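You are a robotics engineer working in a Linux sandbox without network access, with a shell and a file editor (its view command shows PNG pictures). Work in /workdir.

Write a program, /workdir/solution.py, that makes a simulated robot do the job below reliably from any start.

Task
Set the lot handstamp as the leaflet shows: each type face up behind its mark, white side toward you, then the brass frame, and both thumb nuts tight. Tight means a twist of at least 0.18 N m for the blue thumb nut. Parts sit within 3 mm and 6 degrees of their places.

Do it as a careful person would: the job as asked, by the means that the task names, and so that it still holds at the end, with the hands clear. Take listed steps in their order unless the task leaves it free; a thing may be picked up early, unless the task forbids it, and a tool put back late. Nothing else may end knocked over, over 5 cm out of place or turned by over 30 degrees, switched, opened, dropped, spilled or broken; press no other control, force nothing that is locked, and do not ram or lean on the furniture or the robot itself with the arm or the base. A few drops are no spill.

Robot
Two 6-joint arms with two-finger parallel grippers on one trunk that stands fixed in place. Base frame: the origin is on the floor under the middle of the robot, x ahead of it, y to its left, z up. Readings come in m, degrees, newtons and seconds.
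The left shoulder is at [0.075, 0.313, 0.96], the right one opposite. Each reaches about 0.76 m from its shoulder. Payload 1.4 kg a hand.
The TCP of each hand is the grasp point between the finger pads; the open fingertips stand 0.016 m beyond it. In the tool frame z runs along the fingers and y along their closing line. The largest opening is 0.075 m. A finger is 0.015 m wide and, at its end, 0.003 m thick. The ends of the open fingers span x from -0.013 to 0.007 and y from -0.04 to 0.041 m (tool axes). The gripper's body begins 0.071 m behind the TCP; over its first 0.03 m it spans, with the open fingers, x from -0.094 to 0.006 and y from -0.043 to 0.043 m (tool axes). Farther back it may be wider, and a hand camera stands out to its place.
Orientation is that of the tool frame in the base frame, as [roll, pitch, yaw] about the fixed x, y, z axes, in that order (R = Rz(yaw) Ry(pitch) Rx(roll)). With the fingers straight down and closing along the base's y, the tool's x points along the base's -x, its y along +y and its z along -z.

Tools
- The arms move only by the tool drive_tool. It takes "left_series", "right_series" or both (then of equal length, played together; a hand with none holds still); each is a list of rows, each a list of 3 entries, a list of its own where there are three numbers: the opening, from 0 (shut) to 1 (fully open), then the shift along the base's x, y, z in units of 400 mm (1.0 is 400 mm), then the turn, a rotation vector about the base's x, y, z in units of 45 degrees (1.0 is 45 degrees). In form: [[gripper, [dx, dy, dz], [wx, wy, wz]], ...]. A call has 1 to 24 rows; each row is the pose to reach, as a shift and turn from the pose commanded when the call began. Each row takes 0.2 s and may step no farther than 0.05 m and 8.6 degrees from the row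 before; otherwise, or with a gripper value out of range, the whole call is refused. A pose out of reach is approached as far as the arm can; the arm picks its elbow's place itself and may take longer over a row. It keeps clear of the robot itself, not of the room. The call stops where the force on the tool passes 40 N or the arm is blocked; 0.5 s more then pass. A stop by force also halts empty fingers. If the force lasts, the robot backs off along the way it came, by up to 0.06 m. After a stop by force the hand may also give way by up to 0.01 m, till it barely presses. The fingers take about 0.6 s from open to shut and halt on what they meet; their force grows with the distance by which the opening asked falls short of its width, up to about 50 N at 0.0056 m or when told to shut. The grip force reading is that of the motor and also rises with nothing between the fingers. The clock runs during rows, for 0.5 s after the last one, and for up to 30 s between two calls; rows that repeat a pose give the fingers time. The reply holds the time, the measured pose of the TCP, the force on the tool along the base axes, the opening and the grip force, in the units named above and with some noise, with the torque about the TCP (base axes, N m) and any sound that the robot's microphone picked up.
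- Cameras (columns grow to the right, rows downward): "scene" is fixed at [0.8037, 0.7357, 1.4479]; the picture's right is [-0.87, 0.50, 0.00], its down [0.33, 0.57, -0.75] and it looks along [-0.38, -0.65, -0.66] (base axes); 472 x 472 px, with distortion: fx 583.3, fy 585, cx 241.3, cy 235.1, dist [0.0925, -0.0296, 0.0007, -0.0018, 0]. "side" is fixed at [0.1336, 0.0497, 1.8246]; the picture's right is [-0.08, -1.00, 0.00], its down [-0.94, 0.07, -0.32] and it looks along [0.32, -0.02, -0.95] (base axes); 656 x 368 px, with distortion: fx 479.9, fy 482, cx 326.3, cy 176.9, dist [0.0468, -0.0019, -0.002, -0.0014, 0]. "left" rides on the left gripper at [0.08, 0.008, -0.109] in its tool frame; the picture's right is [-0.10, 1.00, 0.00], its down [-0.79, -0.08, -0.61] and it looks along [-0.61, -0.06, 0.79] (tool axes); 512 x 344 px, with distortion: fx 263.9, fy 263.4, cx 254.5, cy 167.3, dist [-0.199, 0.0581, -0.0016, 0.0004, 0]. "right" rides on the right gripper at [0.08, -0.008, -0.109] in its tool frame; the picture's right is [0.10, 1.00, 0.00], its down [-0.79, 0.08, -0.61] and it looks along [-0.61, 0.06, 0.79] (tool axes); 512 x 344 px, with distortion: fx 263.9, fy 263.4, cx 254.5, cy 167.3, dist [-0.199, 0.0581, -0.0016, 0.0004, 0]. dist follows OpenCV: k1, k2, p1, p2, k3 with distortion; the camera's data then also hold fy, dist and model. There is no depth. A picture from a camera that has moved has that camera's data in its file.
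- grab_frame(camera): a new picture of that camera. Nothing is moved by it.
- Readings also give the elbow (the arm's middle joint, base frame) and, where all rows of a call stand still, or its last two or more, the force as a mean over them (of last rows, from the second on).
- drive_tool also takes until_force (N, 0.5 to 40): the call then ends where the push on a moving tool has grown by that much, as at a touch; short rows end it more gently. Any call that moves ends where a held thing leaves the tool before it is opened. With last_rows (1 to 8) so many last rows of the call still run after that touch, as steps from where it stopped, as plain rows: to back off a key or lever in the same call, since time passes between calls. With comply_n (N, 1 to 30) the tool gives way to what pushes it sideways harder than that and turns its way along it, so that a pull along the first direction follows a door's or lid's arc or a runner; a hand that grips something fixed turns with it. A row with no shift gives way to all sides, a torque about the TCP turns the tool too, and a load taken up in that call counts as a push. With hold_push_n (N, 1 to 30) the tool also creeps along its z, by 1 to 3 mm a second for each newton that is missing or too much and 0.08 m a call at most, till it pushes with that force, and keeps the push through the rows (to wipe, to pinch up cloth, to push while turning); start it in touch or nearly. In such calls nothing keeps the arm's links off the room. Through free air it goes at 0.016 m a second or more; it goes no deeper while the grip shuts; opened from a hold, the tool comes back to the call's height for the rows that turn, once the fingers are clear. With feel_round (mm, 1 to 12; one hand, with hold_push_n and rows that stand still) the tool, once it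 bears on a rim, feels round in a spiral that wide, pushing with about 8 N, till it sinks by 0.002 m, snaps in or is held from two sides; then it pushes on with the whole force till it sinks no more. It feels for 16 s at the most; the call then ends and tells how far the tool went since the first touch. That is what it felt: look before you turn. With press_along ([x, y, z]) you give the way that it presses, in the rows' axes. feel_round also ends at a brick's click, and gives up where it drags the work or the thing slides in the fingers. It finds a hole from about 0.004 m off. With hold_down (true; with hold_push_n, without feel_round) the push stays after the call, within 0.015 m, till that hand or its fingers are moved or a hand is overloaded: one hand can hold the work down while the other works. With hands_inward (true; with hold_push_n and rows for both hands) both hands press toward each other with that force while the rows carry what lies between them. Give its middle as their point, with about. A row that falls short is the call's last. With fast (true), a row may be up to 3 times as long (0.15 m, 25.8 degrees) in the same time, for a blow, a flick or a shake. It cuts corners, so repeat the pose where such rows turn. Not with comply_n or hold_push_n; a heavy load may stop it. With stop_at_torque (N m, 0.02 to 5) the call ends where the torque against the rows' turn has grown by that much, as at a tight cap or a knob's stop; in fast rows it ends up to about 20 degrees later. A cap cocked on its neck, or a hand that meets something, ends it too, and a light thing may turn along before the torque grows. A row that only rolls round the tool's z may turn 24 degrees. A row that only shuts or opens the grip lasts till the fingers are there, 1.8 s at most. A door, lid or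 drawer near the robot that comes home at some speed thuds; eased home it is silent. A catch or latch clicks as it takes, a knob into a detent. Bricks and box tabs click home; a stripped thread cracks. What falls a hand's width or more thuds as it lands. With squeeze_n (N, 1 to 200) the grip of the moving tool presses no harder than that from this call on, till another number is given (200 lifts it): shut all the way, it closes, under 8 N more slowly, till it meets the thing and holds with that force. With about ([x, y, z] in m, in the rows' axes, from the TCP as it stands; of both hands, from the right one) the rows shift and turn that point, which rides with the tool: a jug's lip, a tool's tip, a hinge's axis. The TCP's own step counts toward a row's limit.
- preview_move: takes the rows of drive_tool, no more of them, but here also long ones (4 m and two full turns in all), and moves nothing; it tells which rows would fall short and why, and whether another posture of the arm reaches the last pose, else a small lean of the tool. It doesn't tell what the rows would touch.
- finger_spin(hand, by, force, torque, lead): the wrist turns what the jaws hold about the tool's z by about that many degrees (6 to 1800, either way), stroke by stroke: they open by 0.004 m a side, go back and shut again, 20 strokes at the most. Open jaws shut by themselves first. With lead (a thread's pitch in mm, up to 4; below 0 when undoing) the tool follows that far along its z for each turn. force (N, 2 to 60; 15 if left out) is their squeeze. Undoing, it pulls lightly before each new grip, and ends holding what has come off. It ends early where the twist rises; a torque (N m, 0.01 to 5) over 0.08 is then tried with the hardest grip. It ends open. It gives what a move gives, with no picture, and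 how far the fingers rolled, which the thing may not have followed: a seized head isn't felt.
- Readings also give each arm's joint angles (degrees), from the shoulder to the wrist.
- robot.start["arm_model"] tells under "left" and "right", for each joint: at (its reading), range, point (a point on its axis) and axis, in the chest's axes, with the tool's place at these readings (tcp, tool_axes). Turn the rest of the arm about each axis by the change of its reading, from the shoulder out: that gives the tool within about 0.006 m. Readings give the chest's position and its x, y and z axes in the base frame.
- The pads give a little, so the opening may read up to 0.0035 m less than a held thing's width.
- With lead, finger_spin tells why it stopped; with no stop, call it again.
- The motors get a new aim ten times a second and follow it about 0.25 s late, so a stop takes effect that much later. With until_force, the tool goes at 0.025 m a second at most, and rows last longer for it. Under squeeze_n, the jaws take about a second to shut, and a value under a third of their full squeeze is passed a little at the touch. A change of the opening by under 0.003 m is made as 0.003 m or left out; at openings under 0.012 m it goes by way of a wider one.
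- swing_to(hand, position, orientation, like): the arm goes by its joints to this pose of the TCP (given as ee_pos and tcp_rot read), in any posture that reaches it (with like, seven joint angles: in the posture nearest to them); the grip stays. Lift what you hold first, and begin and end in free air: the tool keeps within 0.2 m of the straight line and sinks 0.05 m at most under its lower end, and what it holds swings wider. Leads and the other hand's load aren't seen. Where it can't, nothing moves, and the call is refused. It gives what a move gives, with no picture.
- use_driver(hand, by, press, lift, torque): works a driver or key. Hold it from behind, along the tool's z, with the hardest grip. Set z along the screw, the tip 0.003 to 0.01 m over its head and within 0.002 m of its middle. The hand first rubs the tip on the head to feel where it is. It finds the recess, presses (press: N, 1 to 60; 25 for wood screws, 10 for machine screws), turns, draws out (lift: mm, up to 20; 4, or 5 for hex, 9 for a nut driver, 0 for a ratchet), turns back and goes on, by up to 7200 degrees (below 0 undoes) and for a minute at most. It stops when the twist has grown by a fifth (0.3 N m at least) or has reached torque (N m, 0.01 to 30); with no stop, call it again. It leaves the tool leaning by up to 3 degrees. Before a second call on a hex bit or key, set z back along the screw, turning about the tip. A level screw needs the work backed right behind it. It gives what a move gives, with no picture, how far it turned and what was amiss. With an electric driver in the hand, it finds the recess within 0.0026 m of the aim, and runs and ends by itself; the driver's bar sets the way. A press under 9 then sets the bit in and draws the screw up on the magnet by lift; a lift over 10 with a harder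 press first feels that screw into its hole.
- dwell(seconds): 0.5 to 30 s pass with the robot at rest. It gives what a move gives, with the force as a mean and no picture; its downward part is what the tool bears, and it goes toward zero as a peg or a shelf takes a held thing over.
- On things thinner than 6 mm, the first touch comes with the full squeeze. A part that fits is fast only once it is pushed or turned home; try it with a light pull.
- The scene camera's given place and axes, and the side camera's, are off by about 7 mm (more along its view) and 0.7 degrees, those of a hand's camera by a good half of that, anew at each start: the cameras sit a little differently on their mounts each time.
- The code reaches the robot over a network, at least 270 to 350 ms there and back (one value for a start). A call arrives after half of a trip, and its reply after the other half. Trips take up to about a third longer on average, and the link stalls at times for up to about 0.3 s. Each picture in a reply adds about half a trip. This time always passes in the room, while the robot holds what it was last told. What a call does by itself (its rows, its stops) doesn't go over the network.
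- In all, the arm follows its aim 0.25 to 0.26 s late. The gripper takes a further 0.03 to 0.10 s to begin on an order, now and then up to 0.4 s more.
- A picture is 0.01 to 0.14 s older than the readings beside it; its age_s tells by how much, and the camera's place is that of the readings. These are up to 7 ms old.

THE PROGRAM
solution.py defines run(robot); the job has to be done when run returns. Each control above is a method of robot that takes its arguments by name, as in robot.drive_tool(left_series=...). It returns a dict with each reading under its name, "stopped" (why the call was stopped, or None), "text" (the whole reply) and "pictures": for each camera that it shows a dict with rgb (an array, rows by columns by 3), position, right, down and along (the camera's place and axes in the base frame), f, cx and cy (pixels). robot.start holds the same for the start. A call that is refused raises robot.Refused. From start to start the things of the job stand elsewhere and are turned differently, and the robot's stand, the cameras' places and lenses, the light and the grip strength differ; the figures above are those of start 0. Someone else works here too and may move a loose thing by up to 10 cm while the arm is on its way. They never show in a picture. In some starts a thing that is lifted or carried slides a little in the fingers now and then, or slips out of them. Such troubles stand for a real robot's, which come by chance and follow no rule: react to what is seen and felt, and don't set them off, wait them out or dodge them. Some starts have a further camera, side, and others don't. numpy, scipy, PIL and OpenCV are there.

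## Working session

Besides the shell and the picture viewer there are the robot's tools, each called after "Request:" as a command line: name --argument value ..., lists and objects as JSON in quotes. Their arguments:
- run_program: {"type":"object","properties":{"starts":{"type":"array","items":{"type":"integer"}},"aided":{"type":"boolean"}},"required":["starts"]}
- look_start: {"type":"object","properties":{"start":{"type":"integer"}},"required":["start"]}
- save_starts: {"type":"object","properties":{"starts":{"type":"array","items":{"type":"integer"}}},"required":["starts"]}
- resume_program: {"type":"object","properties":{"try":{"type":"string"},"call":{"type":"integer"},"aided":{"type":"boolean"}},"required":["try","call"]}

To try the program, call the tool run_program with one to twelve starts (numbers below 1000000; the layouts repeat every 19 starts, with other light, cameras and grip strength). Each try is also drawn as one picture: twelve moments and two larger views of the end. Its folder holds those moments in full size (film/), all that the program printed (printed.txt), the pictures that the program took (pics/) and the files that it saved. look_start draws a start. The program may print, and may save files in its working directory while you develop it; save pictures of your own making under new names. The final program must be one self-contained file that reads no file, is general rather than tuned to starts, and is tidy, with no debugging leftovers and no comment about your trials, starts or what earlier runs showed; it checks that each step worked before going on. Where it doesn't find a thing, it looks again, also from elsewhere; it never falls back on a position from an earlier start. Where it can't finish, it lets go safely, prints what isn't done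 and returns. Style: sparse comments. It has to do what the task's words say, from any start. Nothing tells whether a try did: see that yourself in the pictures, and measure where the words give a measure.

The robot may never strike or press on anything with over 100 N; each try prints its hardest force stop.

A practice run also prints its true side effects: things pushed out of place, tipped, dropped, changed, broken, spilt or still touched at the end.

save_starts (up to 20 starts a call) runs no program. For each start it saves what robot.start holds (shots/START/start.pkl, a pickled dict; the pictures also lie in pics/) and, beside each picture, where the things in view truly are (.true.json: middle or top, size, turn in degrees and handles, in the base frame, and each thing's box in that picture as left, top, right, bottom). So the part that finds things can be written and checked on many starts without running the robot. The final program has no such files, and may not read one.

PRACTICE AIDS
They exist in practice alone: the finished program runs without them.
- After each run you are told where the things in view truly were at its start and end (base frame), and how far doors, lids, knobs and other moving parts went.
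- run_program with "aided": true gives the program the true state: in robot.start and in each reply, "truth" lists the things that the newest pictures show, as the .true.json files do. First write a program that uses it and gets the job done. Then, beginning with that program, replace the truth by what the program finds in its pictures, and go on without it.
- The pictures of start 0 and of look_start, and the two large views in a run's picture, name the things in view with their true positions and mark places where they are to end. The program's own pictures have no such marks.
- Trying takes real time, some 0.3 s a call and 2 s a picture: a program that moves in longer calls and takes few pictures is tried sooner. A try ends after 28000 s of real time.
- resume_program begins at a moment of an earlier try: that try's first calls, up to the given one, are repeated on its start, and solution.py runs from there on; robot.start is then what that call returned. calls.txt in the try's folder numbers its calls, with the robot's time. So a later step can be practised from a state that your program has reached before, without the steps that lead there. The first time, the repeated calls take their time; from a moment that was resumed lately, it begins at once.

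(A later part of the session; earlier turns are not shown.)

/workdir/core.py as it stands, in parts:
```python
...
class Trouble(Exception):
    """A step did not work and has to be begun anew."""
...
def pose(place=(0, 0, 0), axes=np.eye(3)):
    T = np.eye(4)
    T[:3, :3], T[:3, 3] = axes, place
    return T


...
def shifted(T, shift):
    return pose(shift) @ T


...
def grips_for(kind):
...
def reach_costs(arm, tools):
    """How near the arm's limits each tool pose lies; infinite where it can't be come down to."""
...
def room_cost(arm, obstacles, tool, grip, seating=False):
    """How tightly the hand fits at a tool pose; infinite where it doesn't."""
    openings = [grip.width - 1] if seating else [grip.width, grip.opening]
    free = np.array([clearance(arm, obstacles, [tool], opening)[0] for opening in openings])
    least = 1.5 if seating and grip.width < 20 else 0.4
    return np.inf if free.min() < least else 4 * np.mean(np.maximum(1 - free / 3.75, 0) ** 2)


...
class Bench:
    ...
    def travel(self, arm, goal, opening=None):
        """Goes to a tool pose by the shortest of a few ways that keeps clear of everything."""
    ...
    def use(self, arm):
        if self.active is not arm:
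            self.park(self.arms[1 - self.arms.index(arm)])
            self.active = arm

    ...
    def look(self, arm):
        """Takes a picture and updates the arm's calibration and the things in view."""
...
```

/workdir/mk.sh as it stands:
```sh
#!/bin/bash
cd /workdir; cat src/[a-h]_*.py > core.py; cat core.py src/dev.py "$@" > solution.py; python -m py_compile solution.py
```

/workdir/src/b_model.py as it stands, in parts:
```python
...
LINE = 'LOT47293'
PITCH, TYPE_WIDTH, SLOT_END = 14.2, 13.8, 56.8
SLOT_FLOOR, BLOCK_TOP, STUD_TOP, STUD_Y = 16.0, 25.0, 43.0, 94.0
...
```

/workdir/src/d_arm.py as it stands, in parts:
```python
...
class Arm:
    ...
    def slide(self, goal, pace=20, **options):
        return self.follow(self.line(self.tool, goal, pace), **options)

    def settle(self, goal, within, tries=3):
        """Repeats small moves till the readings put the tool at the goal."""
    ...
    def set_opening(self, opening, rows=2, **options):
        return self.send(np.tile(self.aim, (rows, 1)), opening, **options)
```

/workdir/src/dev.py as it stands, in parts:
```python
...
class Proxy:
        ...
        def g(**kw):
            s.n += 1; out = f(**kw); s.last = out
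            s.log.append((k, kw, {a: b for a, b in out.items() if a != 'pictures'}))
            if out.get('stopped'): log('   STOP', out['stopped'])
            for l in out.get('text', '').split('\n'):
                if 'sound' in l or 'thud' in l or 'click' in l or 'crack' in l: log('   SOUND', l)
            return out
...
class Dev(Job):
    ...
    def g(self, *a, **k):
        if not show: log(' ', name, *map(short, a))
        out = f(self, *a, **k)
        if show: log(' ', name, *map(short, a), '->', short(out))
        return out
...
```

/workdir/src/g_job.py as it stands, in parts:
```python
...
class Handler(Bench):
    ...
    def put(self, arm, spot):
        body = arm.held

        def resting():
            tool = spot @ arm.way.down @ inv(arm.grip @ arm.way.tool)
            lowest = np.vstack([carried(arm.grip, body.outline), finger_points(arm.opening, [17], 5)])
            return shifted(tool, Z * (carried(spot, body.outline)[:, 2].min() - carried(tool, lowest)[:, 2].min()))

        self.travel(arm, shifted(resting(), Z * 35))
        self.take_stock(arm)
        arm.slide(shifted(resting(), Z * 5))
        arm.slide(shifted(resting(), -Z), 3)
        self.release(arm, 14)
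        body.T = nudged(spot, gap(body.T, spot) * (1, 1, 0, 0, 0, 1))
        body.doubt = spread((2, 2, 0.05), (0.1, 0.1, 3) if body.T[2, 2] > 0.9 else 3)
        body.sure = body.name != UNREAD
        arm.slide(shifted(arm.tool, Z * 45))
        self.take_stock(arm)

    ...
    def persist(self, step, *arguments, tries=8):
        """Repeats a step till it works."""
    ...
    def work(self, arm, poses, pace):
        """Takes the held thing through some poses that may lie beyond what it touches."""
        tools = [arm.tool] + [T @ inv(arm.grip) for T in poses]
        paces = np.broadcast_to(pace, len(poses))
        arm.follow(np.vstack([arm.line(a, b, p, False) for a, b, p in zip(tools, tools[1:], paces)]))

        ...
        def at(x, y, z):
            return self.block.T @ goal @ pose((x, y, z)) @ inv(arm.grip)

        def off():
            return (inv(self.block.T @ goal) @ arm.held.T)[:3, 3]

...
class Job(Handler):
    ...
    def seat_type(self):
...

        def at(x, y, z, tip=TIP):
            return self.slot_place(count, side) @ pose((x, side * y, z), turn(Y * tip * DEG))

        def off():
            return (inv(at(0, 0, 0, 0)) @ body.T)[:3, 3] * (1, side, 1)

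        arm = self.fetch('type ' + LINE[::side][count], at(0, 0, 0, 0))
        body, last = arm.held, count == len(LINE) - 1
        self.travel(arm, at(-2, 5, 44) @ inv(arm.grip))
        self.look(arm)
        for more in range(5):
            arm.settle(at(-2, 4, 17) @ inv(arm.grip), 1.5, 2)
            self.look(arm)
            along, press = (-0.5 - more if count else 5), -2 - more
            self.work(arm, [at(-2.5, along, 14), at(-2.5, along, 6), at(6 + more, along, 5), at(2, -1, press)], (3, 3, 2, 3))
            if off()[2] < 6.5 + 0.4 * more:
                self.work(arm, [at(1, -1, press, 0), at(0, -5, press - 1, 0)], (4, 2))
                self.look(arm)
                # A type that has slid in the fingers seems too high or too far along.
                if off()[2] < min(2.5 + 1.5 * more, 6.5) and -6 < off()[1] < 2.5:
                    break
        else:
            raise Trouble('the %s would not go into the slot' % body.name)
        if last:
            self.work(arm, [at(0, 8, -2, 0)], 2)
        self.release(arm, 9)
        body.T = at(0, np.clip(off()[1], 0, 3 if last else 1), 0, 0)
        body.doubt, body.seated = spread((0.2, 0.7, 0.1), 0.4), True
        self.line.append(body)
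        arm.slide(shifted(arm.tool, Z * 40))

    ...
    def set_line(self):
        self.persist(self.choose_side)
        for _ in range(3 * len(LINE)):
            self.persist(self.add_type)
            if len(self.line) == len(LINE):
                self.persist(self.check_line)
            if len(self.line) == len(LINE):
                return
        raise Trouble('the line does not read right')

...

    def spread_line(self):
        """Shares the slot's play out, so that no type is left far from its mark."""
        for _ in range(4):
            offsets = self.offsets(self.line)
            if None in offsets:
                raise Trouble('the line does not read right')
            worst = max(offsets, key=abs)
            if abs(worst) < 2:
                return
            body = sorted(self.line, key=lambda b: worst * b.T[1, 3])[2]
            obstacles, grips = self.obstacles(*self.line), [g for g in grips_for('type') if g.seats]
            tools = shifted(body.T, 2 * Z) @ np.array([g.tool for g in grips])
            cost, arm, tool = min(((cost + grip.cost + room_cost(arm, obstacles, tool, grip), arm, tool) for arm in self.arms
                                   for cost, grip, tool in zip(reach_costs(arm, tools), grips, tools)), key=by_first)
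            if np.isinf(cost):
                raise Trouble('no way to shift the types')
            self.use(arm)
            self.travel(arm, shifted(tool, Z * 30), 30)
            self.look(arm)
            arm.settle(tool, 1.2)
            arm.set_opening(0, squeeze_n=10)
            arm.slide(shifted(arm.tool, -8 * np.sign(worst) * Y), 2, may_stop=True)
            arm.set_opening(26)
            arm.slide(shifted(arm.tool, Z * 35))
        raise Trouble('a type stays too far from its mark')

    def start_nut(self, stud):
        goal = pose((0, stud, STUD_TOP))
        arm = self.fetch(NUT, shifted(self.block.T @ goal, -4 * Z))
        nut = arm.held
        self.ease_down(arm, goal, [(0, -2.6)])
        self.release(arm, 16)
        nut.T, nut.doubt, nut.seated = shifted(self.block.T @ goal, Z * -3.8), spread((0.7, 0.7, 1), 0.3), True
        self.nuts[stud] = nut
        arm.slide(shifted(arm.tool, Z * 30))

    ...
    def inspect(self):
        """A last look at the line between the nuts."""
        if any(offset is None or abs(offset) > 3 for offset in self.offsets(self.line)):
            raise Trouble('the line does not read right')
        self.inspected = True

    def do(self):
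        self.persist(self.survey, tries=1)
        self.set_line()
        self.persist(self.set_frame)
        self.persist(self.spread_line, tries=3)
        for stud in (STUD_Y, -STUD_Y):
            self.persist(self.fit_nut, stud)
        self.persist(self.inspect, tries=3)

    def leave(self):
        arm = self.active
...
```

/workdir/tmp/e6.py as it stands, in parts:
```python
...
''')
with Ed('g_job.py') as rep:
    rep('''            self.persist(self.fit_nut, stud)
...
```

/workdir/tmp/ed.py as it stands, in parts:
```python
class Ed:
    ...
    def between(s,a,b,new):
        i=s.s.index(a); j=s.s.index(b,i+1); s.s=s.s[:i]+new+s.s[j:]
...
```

```bash
cd /workdir; cat tmp/lg.py; python tmp/lg.py 049_start155 744 760 left; python tmp/lg.py 049_start164 1215 1240 left;  python tmp/lg.py 049_start164 1215 1240 right; grep -n "PLAY\|STIFFNESS\|TREMBLE" src/d_arm.py | head -5
```

```text
import pickle,sys,numpy as np
np.set_printoptions(precision=1,suppress=True,linewidth=200)
L=pickle.load(open(sys.argv[1]+'/log.pkl','rb')); t0,t1=float(sys.argv[2]),float(sys.argv[3]); s=sys.argv[4]
for i,(k,kw,o) in enumerate(L):
    if 'clock' in o and t0<=o['clock']<=t1:
        rows=kw.get(s+'_series')
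        print(i+1,k,len(rows) if rows else '', (np.array(rows[-1][1])*400) if rows else '', 't%.1f'%o['clock'],np.array(o[s+'_ee_pos'])*1000,np.array(o[s+'_tcp_rot']),o[s+'_joint angles'],o[s+'_contact_force'],(o['stopped'] or '')[:60])
4:PLAY = np.array([0.45, 1.55, 1.1, 0.9, 0.7, 0.7]) * DEG
6:STIFFNESS = np.array([80, 80, 80, 10, 10, 10]) * 1000.0
7:TREMBLE = PLAY * (1, 1, -1, 1, 1, 1)
201:        lead = np.clip(self.aim - self.reading - self.bias(self.reading), -PLAY / 2, PLAY / 2)
205:            lead = lead + share * (np.sign(q - last) * PLAY / 2 - lead)Traceback (most recent call last):
  File "/workdir/tmp/lg.py", line 3, in <module>
    L=pickle.load(open(sys.argv[1]+'/log.pkl','rb')); t0,t1=float(sys.argv[2]),float(sys.argv[3]); s=sys.argv[4]
                  ~~~~^^^^^^^^^^^^^^^^^^^^^^^^^^^^^
FileNotFoundError: [Errno 2] No such file or directory: '049_start155/log.pkl'
Traceback (most recent call last):
  File "/workdir/tmp/lg.py", line 3, in <module>
    L=pickle.load(open(sys.argv[1]+'/log.pkl','rb')); t0,t1=float(sys.argv[2]),float(sys.argv[3]); s=sys.argv[4]
                  ~~~~^^^^^^^^^^^^^^^^^^^^^^^^^^^^^
FileNotFoundError: [Errno 2] No such file or directory: '049_start164/log.pkl'
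Traceback (most recent call last):
  File "/workdir/tmp/lg.py", line 3, in <module>
    L=pickle.load(open(sys.argv[1]+'/log.pkl','rb')); t0,t1=float(sys.argv[2]),float(sys.argv[3]); s=sys.argv[4]
                  ~~~~^^^^^^^^^^^^^^^^^^^^^^^^^^^^^
FileNotFoundError: [Errno 2] No such file or directory: '049_start164/log.pkl'
```

```bash
cd /workdir; python tmp/lg.py runs/049_start155 744 760 left; echo; python tmp/lg.py runs/049_start164 1215 1240 left;  python tmp/lg.py runs/049_start164 1215 1240 right; awk '/done set_frame/{f=1} /done spread_line/{f=0} f' runs/049_start164/trace.txt | grep -v "offset type" | cut -c1-210
```

```text
343 drive_tool 16 [ 26.4  24.4 -25.9] t745.8 [528.2  77.8 808.9] [-180.    -8.   -92.2] [18.3, 59.1, 0.0, 57.2, 61.5, 82.3, 106.3] [-0.3, -0.3, -0.7] 
345 drive_tool 3 [ -2.    1.7 -34.8] t747.9 [528.   78.5 778.1] [-179.9   -8.1  -92. ] [18.2, 61.2, 0.0, 60.3, 56.1, 82.3, 106.4] [-1.3, 0.5, 1.5] 
346 drive_tool 2 [-0.  -0.  -0.1] t749.2 [528.1  79.7 776.8] [-179.9   -8.   -91.9] [18.1, 61.3, 0.0, 60.3, 56.0, 82.3, 106.4] [0.7, -0.9, 0.7] 
347 drive_tool 2 [-0.8 -1.7  0. ] t750.4 [527.4  80.  776.2] [180.   -8.  -91.8] [18.1, 61.3, 0.0, 60.5, 55.9, 82.3, 106.4] [1.5, 0.0, 0.4] 
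348 drive_tool 2 [0. 0. 0.] t753.2 [527.2  79.6 773.8] [179.9  -8.1 -91.6] [18.1, 61.4, 0.0, 60.9, 55.5, 82.2, 106.7] [-2.3, -0.4, 0.2] 
349 drive_tool 6 [ 1.1 -9.8  4.8] t755.2 [526.6  76.5 774.4] [179.3  -7.9 -91.3] [18.5, 62.1, 0.0, 59.4, 56.9, 82.3, 107.3] [-0.1, 2.4, 0.2] 
350 drive_tool 2 [0. 0. 0.] t756.5 [526.1  74.9 774.1] [179.3  -7.9 -91.2] [18.7, 62.1, 0.0, 59.4, 56.9, 82.3, 107.5] [0.2, 0.5, -0.3] 
351 drive_tool 3 [ 3.1  2.9 49.1] t758.0 [527.6  74.8 810.7] [179.3  -7.9 -91.2] [18.6, 59.6, 0.0, 55.7, 63.0, 82.3, 107.5] [0.7, 0.5, -0.8] 

548 drive_tool   t1216.1 [209.5 471.1 948.3] [-177.8   -3.4  178.9] [-41.0, 1.2, 0.0, 111.4, 71.5, 90.6, -42.0] [-0.9, 0.4, 0.4] 
549 drive_tool 22 [ 323.9 -448.9 -150.2] t1221.4 [532.   26.7 804.4] [177.2 -23.5 -90.3] [19.1, 64.2, 0.0, 53.7, 56.9, 66.9, 109.3] [-0.6, 0.2, 0.3] 
551 drive_tool 3 [ -7.4   0.9 -37.5] t1223.5 [528.4  26.3 769.5] [176.8 -23.4 -90.5] [19.3, 67.1, 0.0, 56.2, 52.0, 66.9, 109.1] [-0.8, 0.4, -0.5] 
552 drive_tool 2 [ 2.2 -0.7  4.9] t1224.7 [529.2  25.5 771. ] [176.6 -23.5 -90.5] [19.3, 67.5, 0.0, 55.1, 52.8, 66.7, 109.0] [-3.9, -0.2, 1.0] 
553 drive_tool 2 [ 3.4 -0.9  0.3] t1225.9 [531.7  24.4 770.7] [177.1 -23.7 -90.8] [19.3, 67.9, 0.0, 54.4, 52.7, 66.7, 109.0] [0.5, 0.2, 0.9] 
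554 drive_tool 2 [0. 0. 0.] t1228.0 [531.6  23.4 769.3] [177.1 -23.7 -90.8] [19.4, 68.2, 0.0, 54.2, 52.6, 66.7, 109.0] [-1.3, 0.9, -0.5] 
555 drive_tool 6 [ 2.1 10.7  7.2] t1230.1 [532.5  27.7 769.4] [177.7 -24.  -91. ] [18.9, 67.4, 0.0, 55.9, 51.3, 66.5, 108.6] [1.9, -1.4, -0.9] 
556 drive_tool 2 [0. 0. 0.] t1231.5 [533.9  31.8 769.4] [177.7 -24.1 -90.8] [18.4, 67.3, 0.0, 56.1, 51.2, 66.3, 108.3] [1.5, -0.6, -1.1] 
557 drive_tool 3 [ 4.  -0.9 39.5] t1232.9 [532.2  31.8 800.3] [177.2 -24.  -90.8] [18.4, 64.5, 0.0, 54.3, 56.4, 66.3, 108.0] [-0.3, -0.4, -0.6] 
558 drive_tool 22 [-327.2  440.4  134.7] t1238.2 [213.2 471.7 947.7] [-177.7   -3.5  178.6] [-40.5, 1.9, 0.0, 110.7, 71.5, 90.6, -41.8] [1.2, 0.4, 0.0] 
548 drive_tool 22 [-271.8 -478.3  126.5] t1216.1 [ 232.4 -479.6  954.9] [ 179.6    1.7 -179.9] [-40.5, 1.3, 0.0, 108.7, 69.0, 88.6, -40.6] [1.0, -0.5, -0.1] 
549 drive_tool   t1221.4 [ 232.  -479.5  954.8] [ 179.6    1.7 -180. ] [-40.5, 1.3, 0.0, 108.7, 69.0, 88.6, -40.6] [1.3, -0.4, 0.4] 
551 drive_tool   t1223.5 [ 231.9 -479.5  954.8] [ 179.6    1.6 -180. ] [-40.6, 1.3, 0.0, 108.8, 69.0, 88.6, -40.6] [0.9, -0.2, 0.5] 
552 drive_tool   t1224.7 [ 231.9 -479.6  954.6] [ 179.6    1.6 -180. ] [-40.6, 1.3, 0.0, 108.8, 69.0, 88.6, -40.6] [0.9, 0.2, 0.5] 
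553 drive_tool   t1225.9 [ 231.9 -479.5  954.6] [ 179.6    1.6 -180. ] [-40.6, 1.3, 0.0, 108.8, 69.0, 88.6, -40.6] [0.3, -0.6, -0.1] 
554 drive_tool   t1228.0 [ 231.8 -479.5  954.6] [ 179.6    1.6 -180. ] [-40.6, 1.2, 0.0, 108.8, 69.0, 88.6, -40.6] [0.9, -0.6, -0.1] 
555 drive_tool   t1230.1 [ 231.7 -479.5  954.6] [ 179.6    1.6 -180. ] [-40.6, 1.2, 0.0, 108.8, 69.0, 88.6, -40.6] [1.5, 0.2, 0.2] 
556 drive_tool   t1231.5 [ 231.6 -479.4  954.5] [ 179.6    1.6 -180. ] [-40.6, 1.2, 0.0, 108.8, 69.0, 88.6, -40.6] [1.3, 0.0, 0.4] 
557 drive_tool   t1232.9 [ 231.6 -479.4  954.5] [ 179.5    1.6 -180. ] [-40.6, 1.2, 0.0, 108.9, 69.0, 88.6, -40.6] [0.0, -1.1, 0.1] 
558 drive_tool   t1238.2 [ 231.4 -479.3  954.5] [ 179.5    1.6 -180. ] [-40.6, 1.2, 0.0, 108.9, 69.0, 88.6, -40.6] [0.7, -1.1, -0.4] 
done set_frame clock 1205 cpu 5
checkpoint c545 call 545
  view_from [ 0.4 -0.9 46.8] 50
    k181 r t1208 0.81 [-0.0 -0.3 0.6 | -0.1 0.1 0.1] block:70/134 frame:89/159  
    k182 l t1221 0.70 [0.9 1.2 2.4 | 0.1 0.1 0.4] block:80/61 2:51/42 9:57/29 3:57/21 7:64/31 T:56/16 frame:79/116 4:82/34  
     send 6 [1.8 27.0 52.6 | -20.3 19.5 88.3] F[1.9, -1.4, -0.9] M[0.04, 0.03, 0.03] o15.9 f8
  view_from [ 0.  -1.1 46.7] 50
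    k183 r t1244 0.82 [0.0 -0.1 -0.6 | 0.1 -0.0 0.1] block:68/136 frame:86/157  
```

```bash
cd /workdir; PYTHONPATH=tmp python - <<'E'
from ed import Ed
with Ed('g_job.py') as rep:
    rep("""        body, last = arm.held, count == len(LINE) - 1
""","""        body = arm.held
""")
    rep("""        if last:
            self.work(arm, [at(0, 8, -2, 0)], 2)
""","")
    rep("np.clip(off()[1], 0, 3 if last else 1)","np.clip(off()[1], 0, 1)")
    rep("""            if len(self.line) == len(LINE):
                self.persist(self.check_line)
""","""            if len(self.line) == len(LINE):
                self.persist(self.spread_line)
                self.persist(self.check_line)
""")
    rep.between('''    def spread_line(self):''','''    def start_nut(''','''    def spread_line(self):
        """Shares the slot's play out by pushing half of the types along, so that none is left far from its mark."""
        for limit in (1.7, 1.7, 2, 2.3):
            offsets = self.offsets(self.line)
            if None in offsets or max(np.abs(offsets)) < limit:
                return
            way = -np.sign(max(offsets, key=abs))
            obstacles, grips = self.obstacles(*self.line), [g for g in grips_for('type') if g.seats]
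            tools = self.block.T @ pose((0, way * TYPE_WIDTH, SLOT_FLOOR + 2)) @ np.array([g.tool for g in grips])
            cost, arm, tool = min(((cost + grip.cost + room_cost(arm, obstacles, tool, grip), arm, tool) for arm in self.arms
                                   for cost, grip, tool in zip(reach_costs(arm, tools), grips, tools)), key=by_first)
            if np.isinf(cost):
                return
            self.use(arm)
            self.travel(arm, shifted(tool, Z * 30), 30)
            self.look(arm)
            arm.settle(tool, 1.2)
            arm.set_opening(0, squeeze_n=10)
            arm.slide(shifted(arm.tool, 12 * way * Y), 2, may_stop=True)
            arm.set_opening(26)
            arm.slide(shifted(arm.tool, Z * 35))

''')
    rep('''        """A last look at the line between the nuts."""
        if any(offset is None or abs(offset) > 3 for offset in self.offsets(self.line)):
            raise Trouble('the line does not read right')
        self.inspected = True
''','''        if any(offset is None or abs(offset) > 3 for offset in self.offsets(self.line)):
            raise Trouble('the line does not read right')
''')
    rep('''        self.persist(self.set_frame)
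        self.persist(self.spread_line, tries=3)
''','''        for step in (self.set_frame, self.spread_line, self.inspect):
            self.persist(step)
''')
    rep('''        self.persist(self.inspect, tries=3)
''','''        self.persist(self.inspect, tries=3)
        self.inspected = True
''')
E
cat tmp/ed.py; grep -n "def spread_line" -A28 src/g_job.py; ./mk.sh
```

```text
class Ed:
    def __init__(s,p): s.p='/workdir/src/'+p; s.s=open(s.p).read()
    def __enter__(s): return s
    def __call__(s,a,b):
        assert s.s.count(a)==1,(s.s.count(a),a)
        s.s=s.s.replace(a,b)
    def between(s,a,b,new):
        i=s.s.index(a); j=s.s.index(b,i+1); s.s=s.s[:i]+new+s.s[j:]
    def __exit__(s,t,*a):
        if t is None: open(s.p,'w').write(s.s)
413:    def spread_line(self):
414-        """Shares the slot's play out by pushing half of the types along, so that none is left far from its mark."""
415-        for limit in (1.7, 1.7, 2, 2.3):
416-            offsets = self.offsets(self.line)
417-            if None in offsets or max(np.abs(offsets)) < limit:
418-                return
419-            way = -np.sign(max(offsets, key=abs))
420-            obstacles, grips = self.obstacles(*self.line), [g for g in grips_for('type') if g.seats]
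421-            tools = self.block.T @ pose((0, way * TYPE_WIDTH, SLOT_FLOOR + 2)) @ np.array([g.tool for g in grips])
422-            cost, arm, tool = min(((cost + grip.cost + room_cost(arm, obstacles, tool, grip), arm, tool) for arm in self.arms
423-                                   for cost, grip, tool in zip(reach_costs(arm, tools), grips, tools)), key=by_first)
424-            if np.isinf(cost):
425-                return
426-            self.use(arm)
427-            self.travel(arm, shifted(tool, Z * 30), 30)
428-            self.look(arm)
429-            arm.settle(tool, 1.2)
430-            arm.set_opening(0, squeeze_n=10)
431-            arm.slide(shifted(arm.tool, 12 * way * Y), 2, may_stop=True)
432-            arm.set_opening(26)
433-            arm.slide(shifted(arm.tool, Z * 35))
434-
435-    def start_nut(self, stud):
436-        goal = pose((0, stud, STUD_TOP))
437-        arm = self.fetch(NUT, shifted(self.block.T @ goal, -4 * Z))
438-        nut = arm.held
439-        self.ease_down(arm, goal, [(0, -2.6)])
440-        self.release(arm, 16)
441-        nut.T, nut.doubt, nut.seated = shifted(self.block.T @ goal, Z * -3.8), spread((0.7, 0.7, 1), 0.3), True
```

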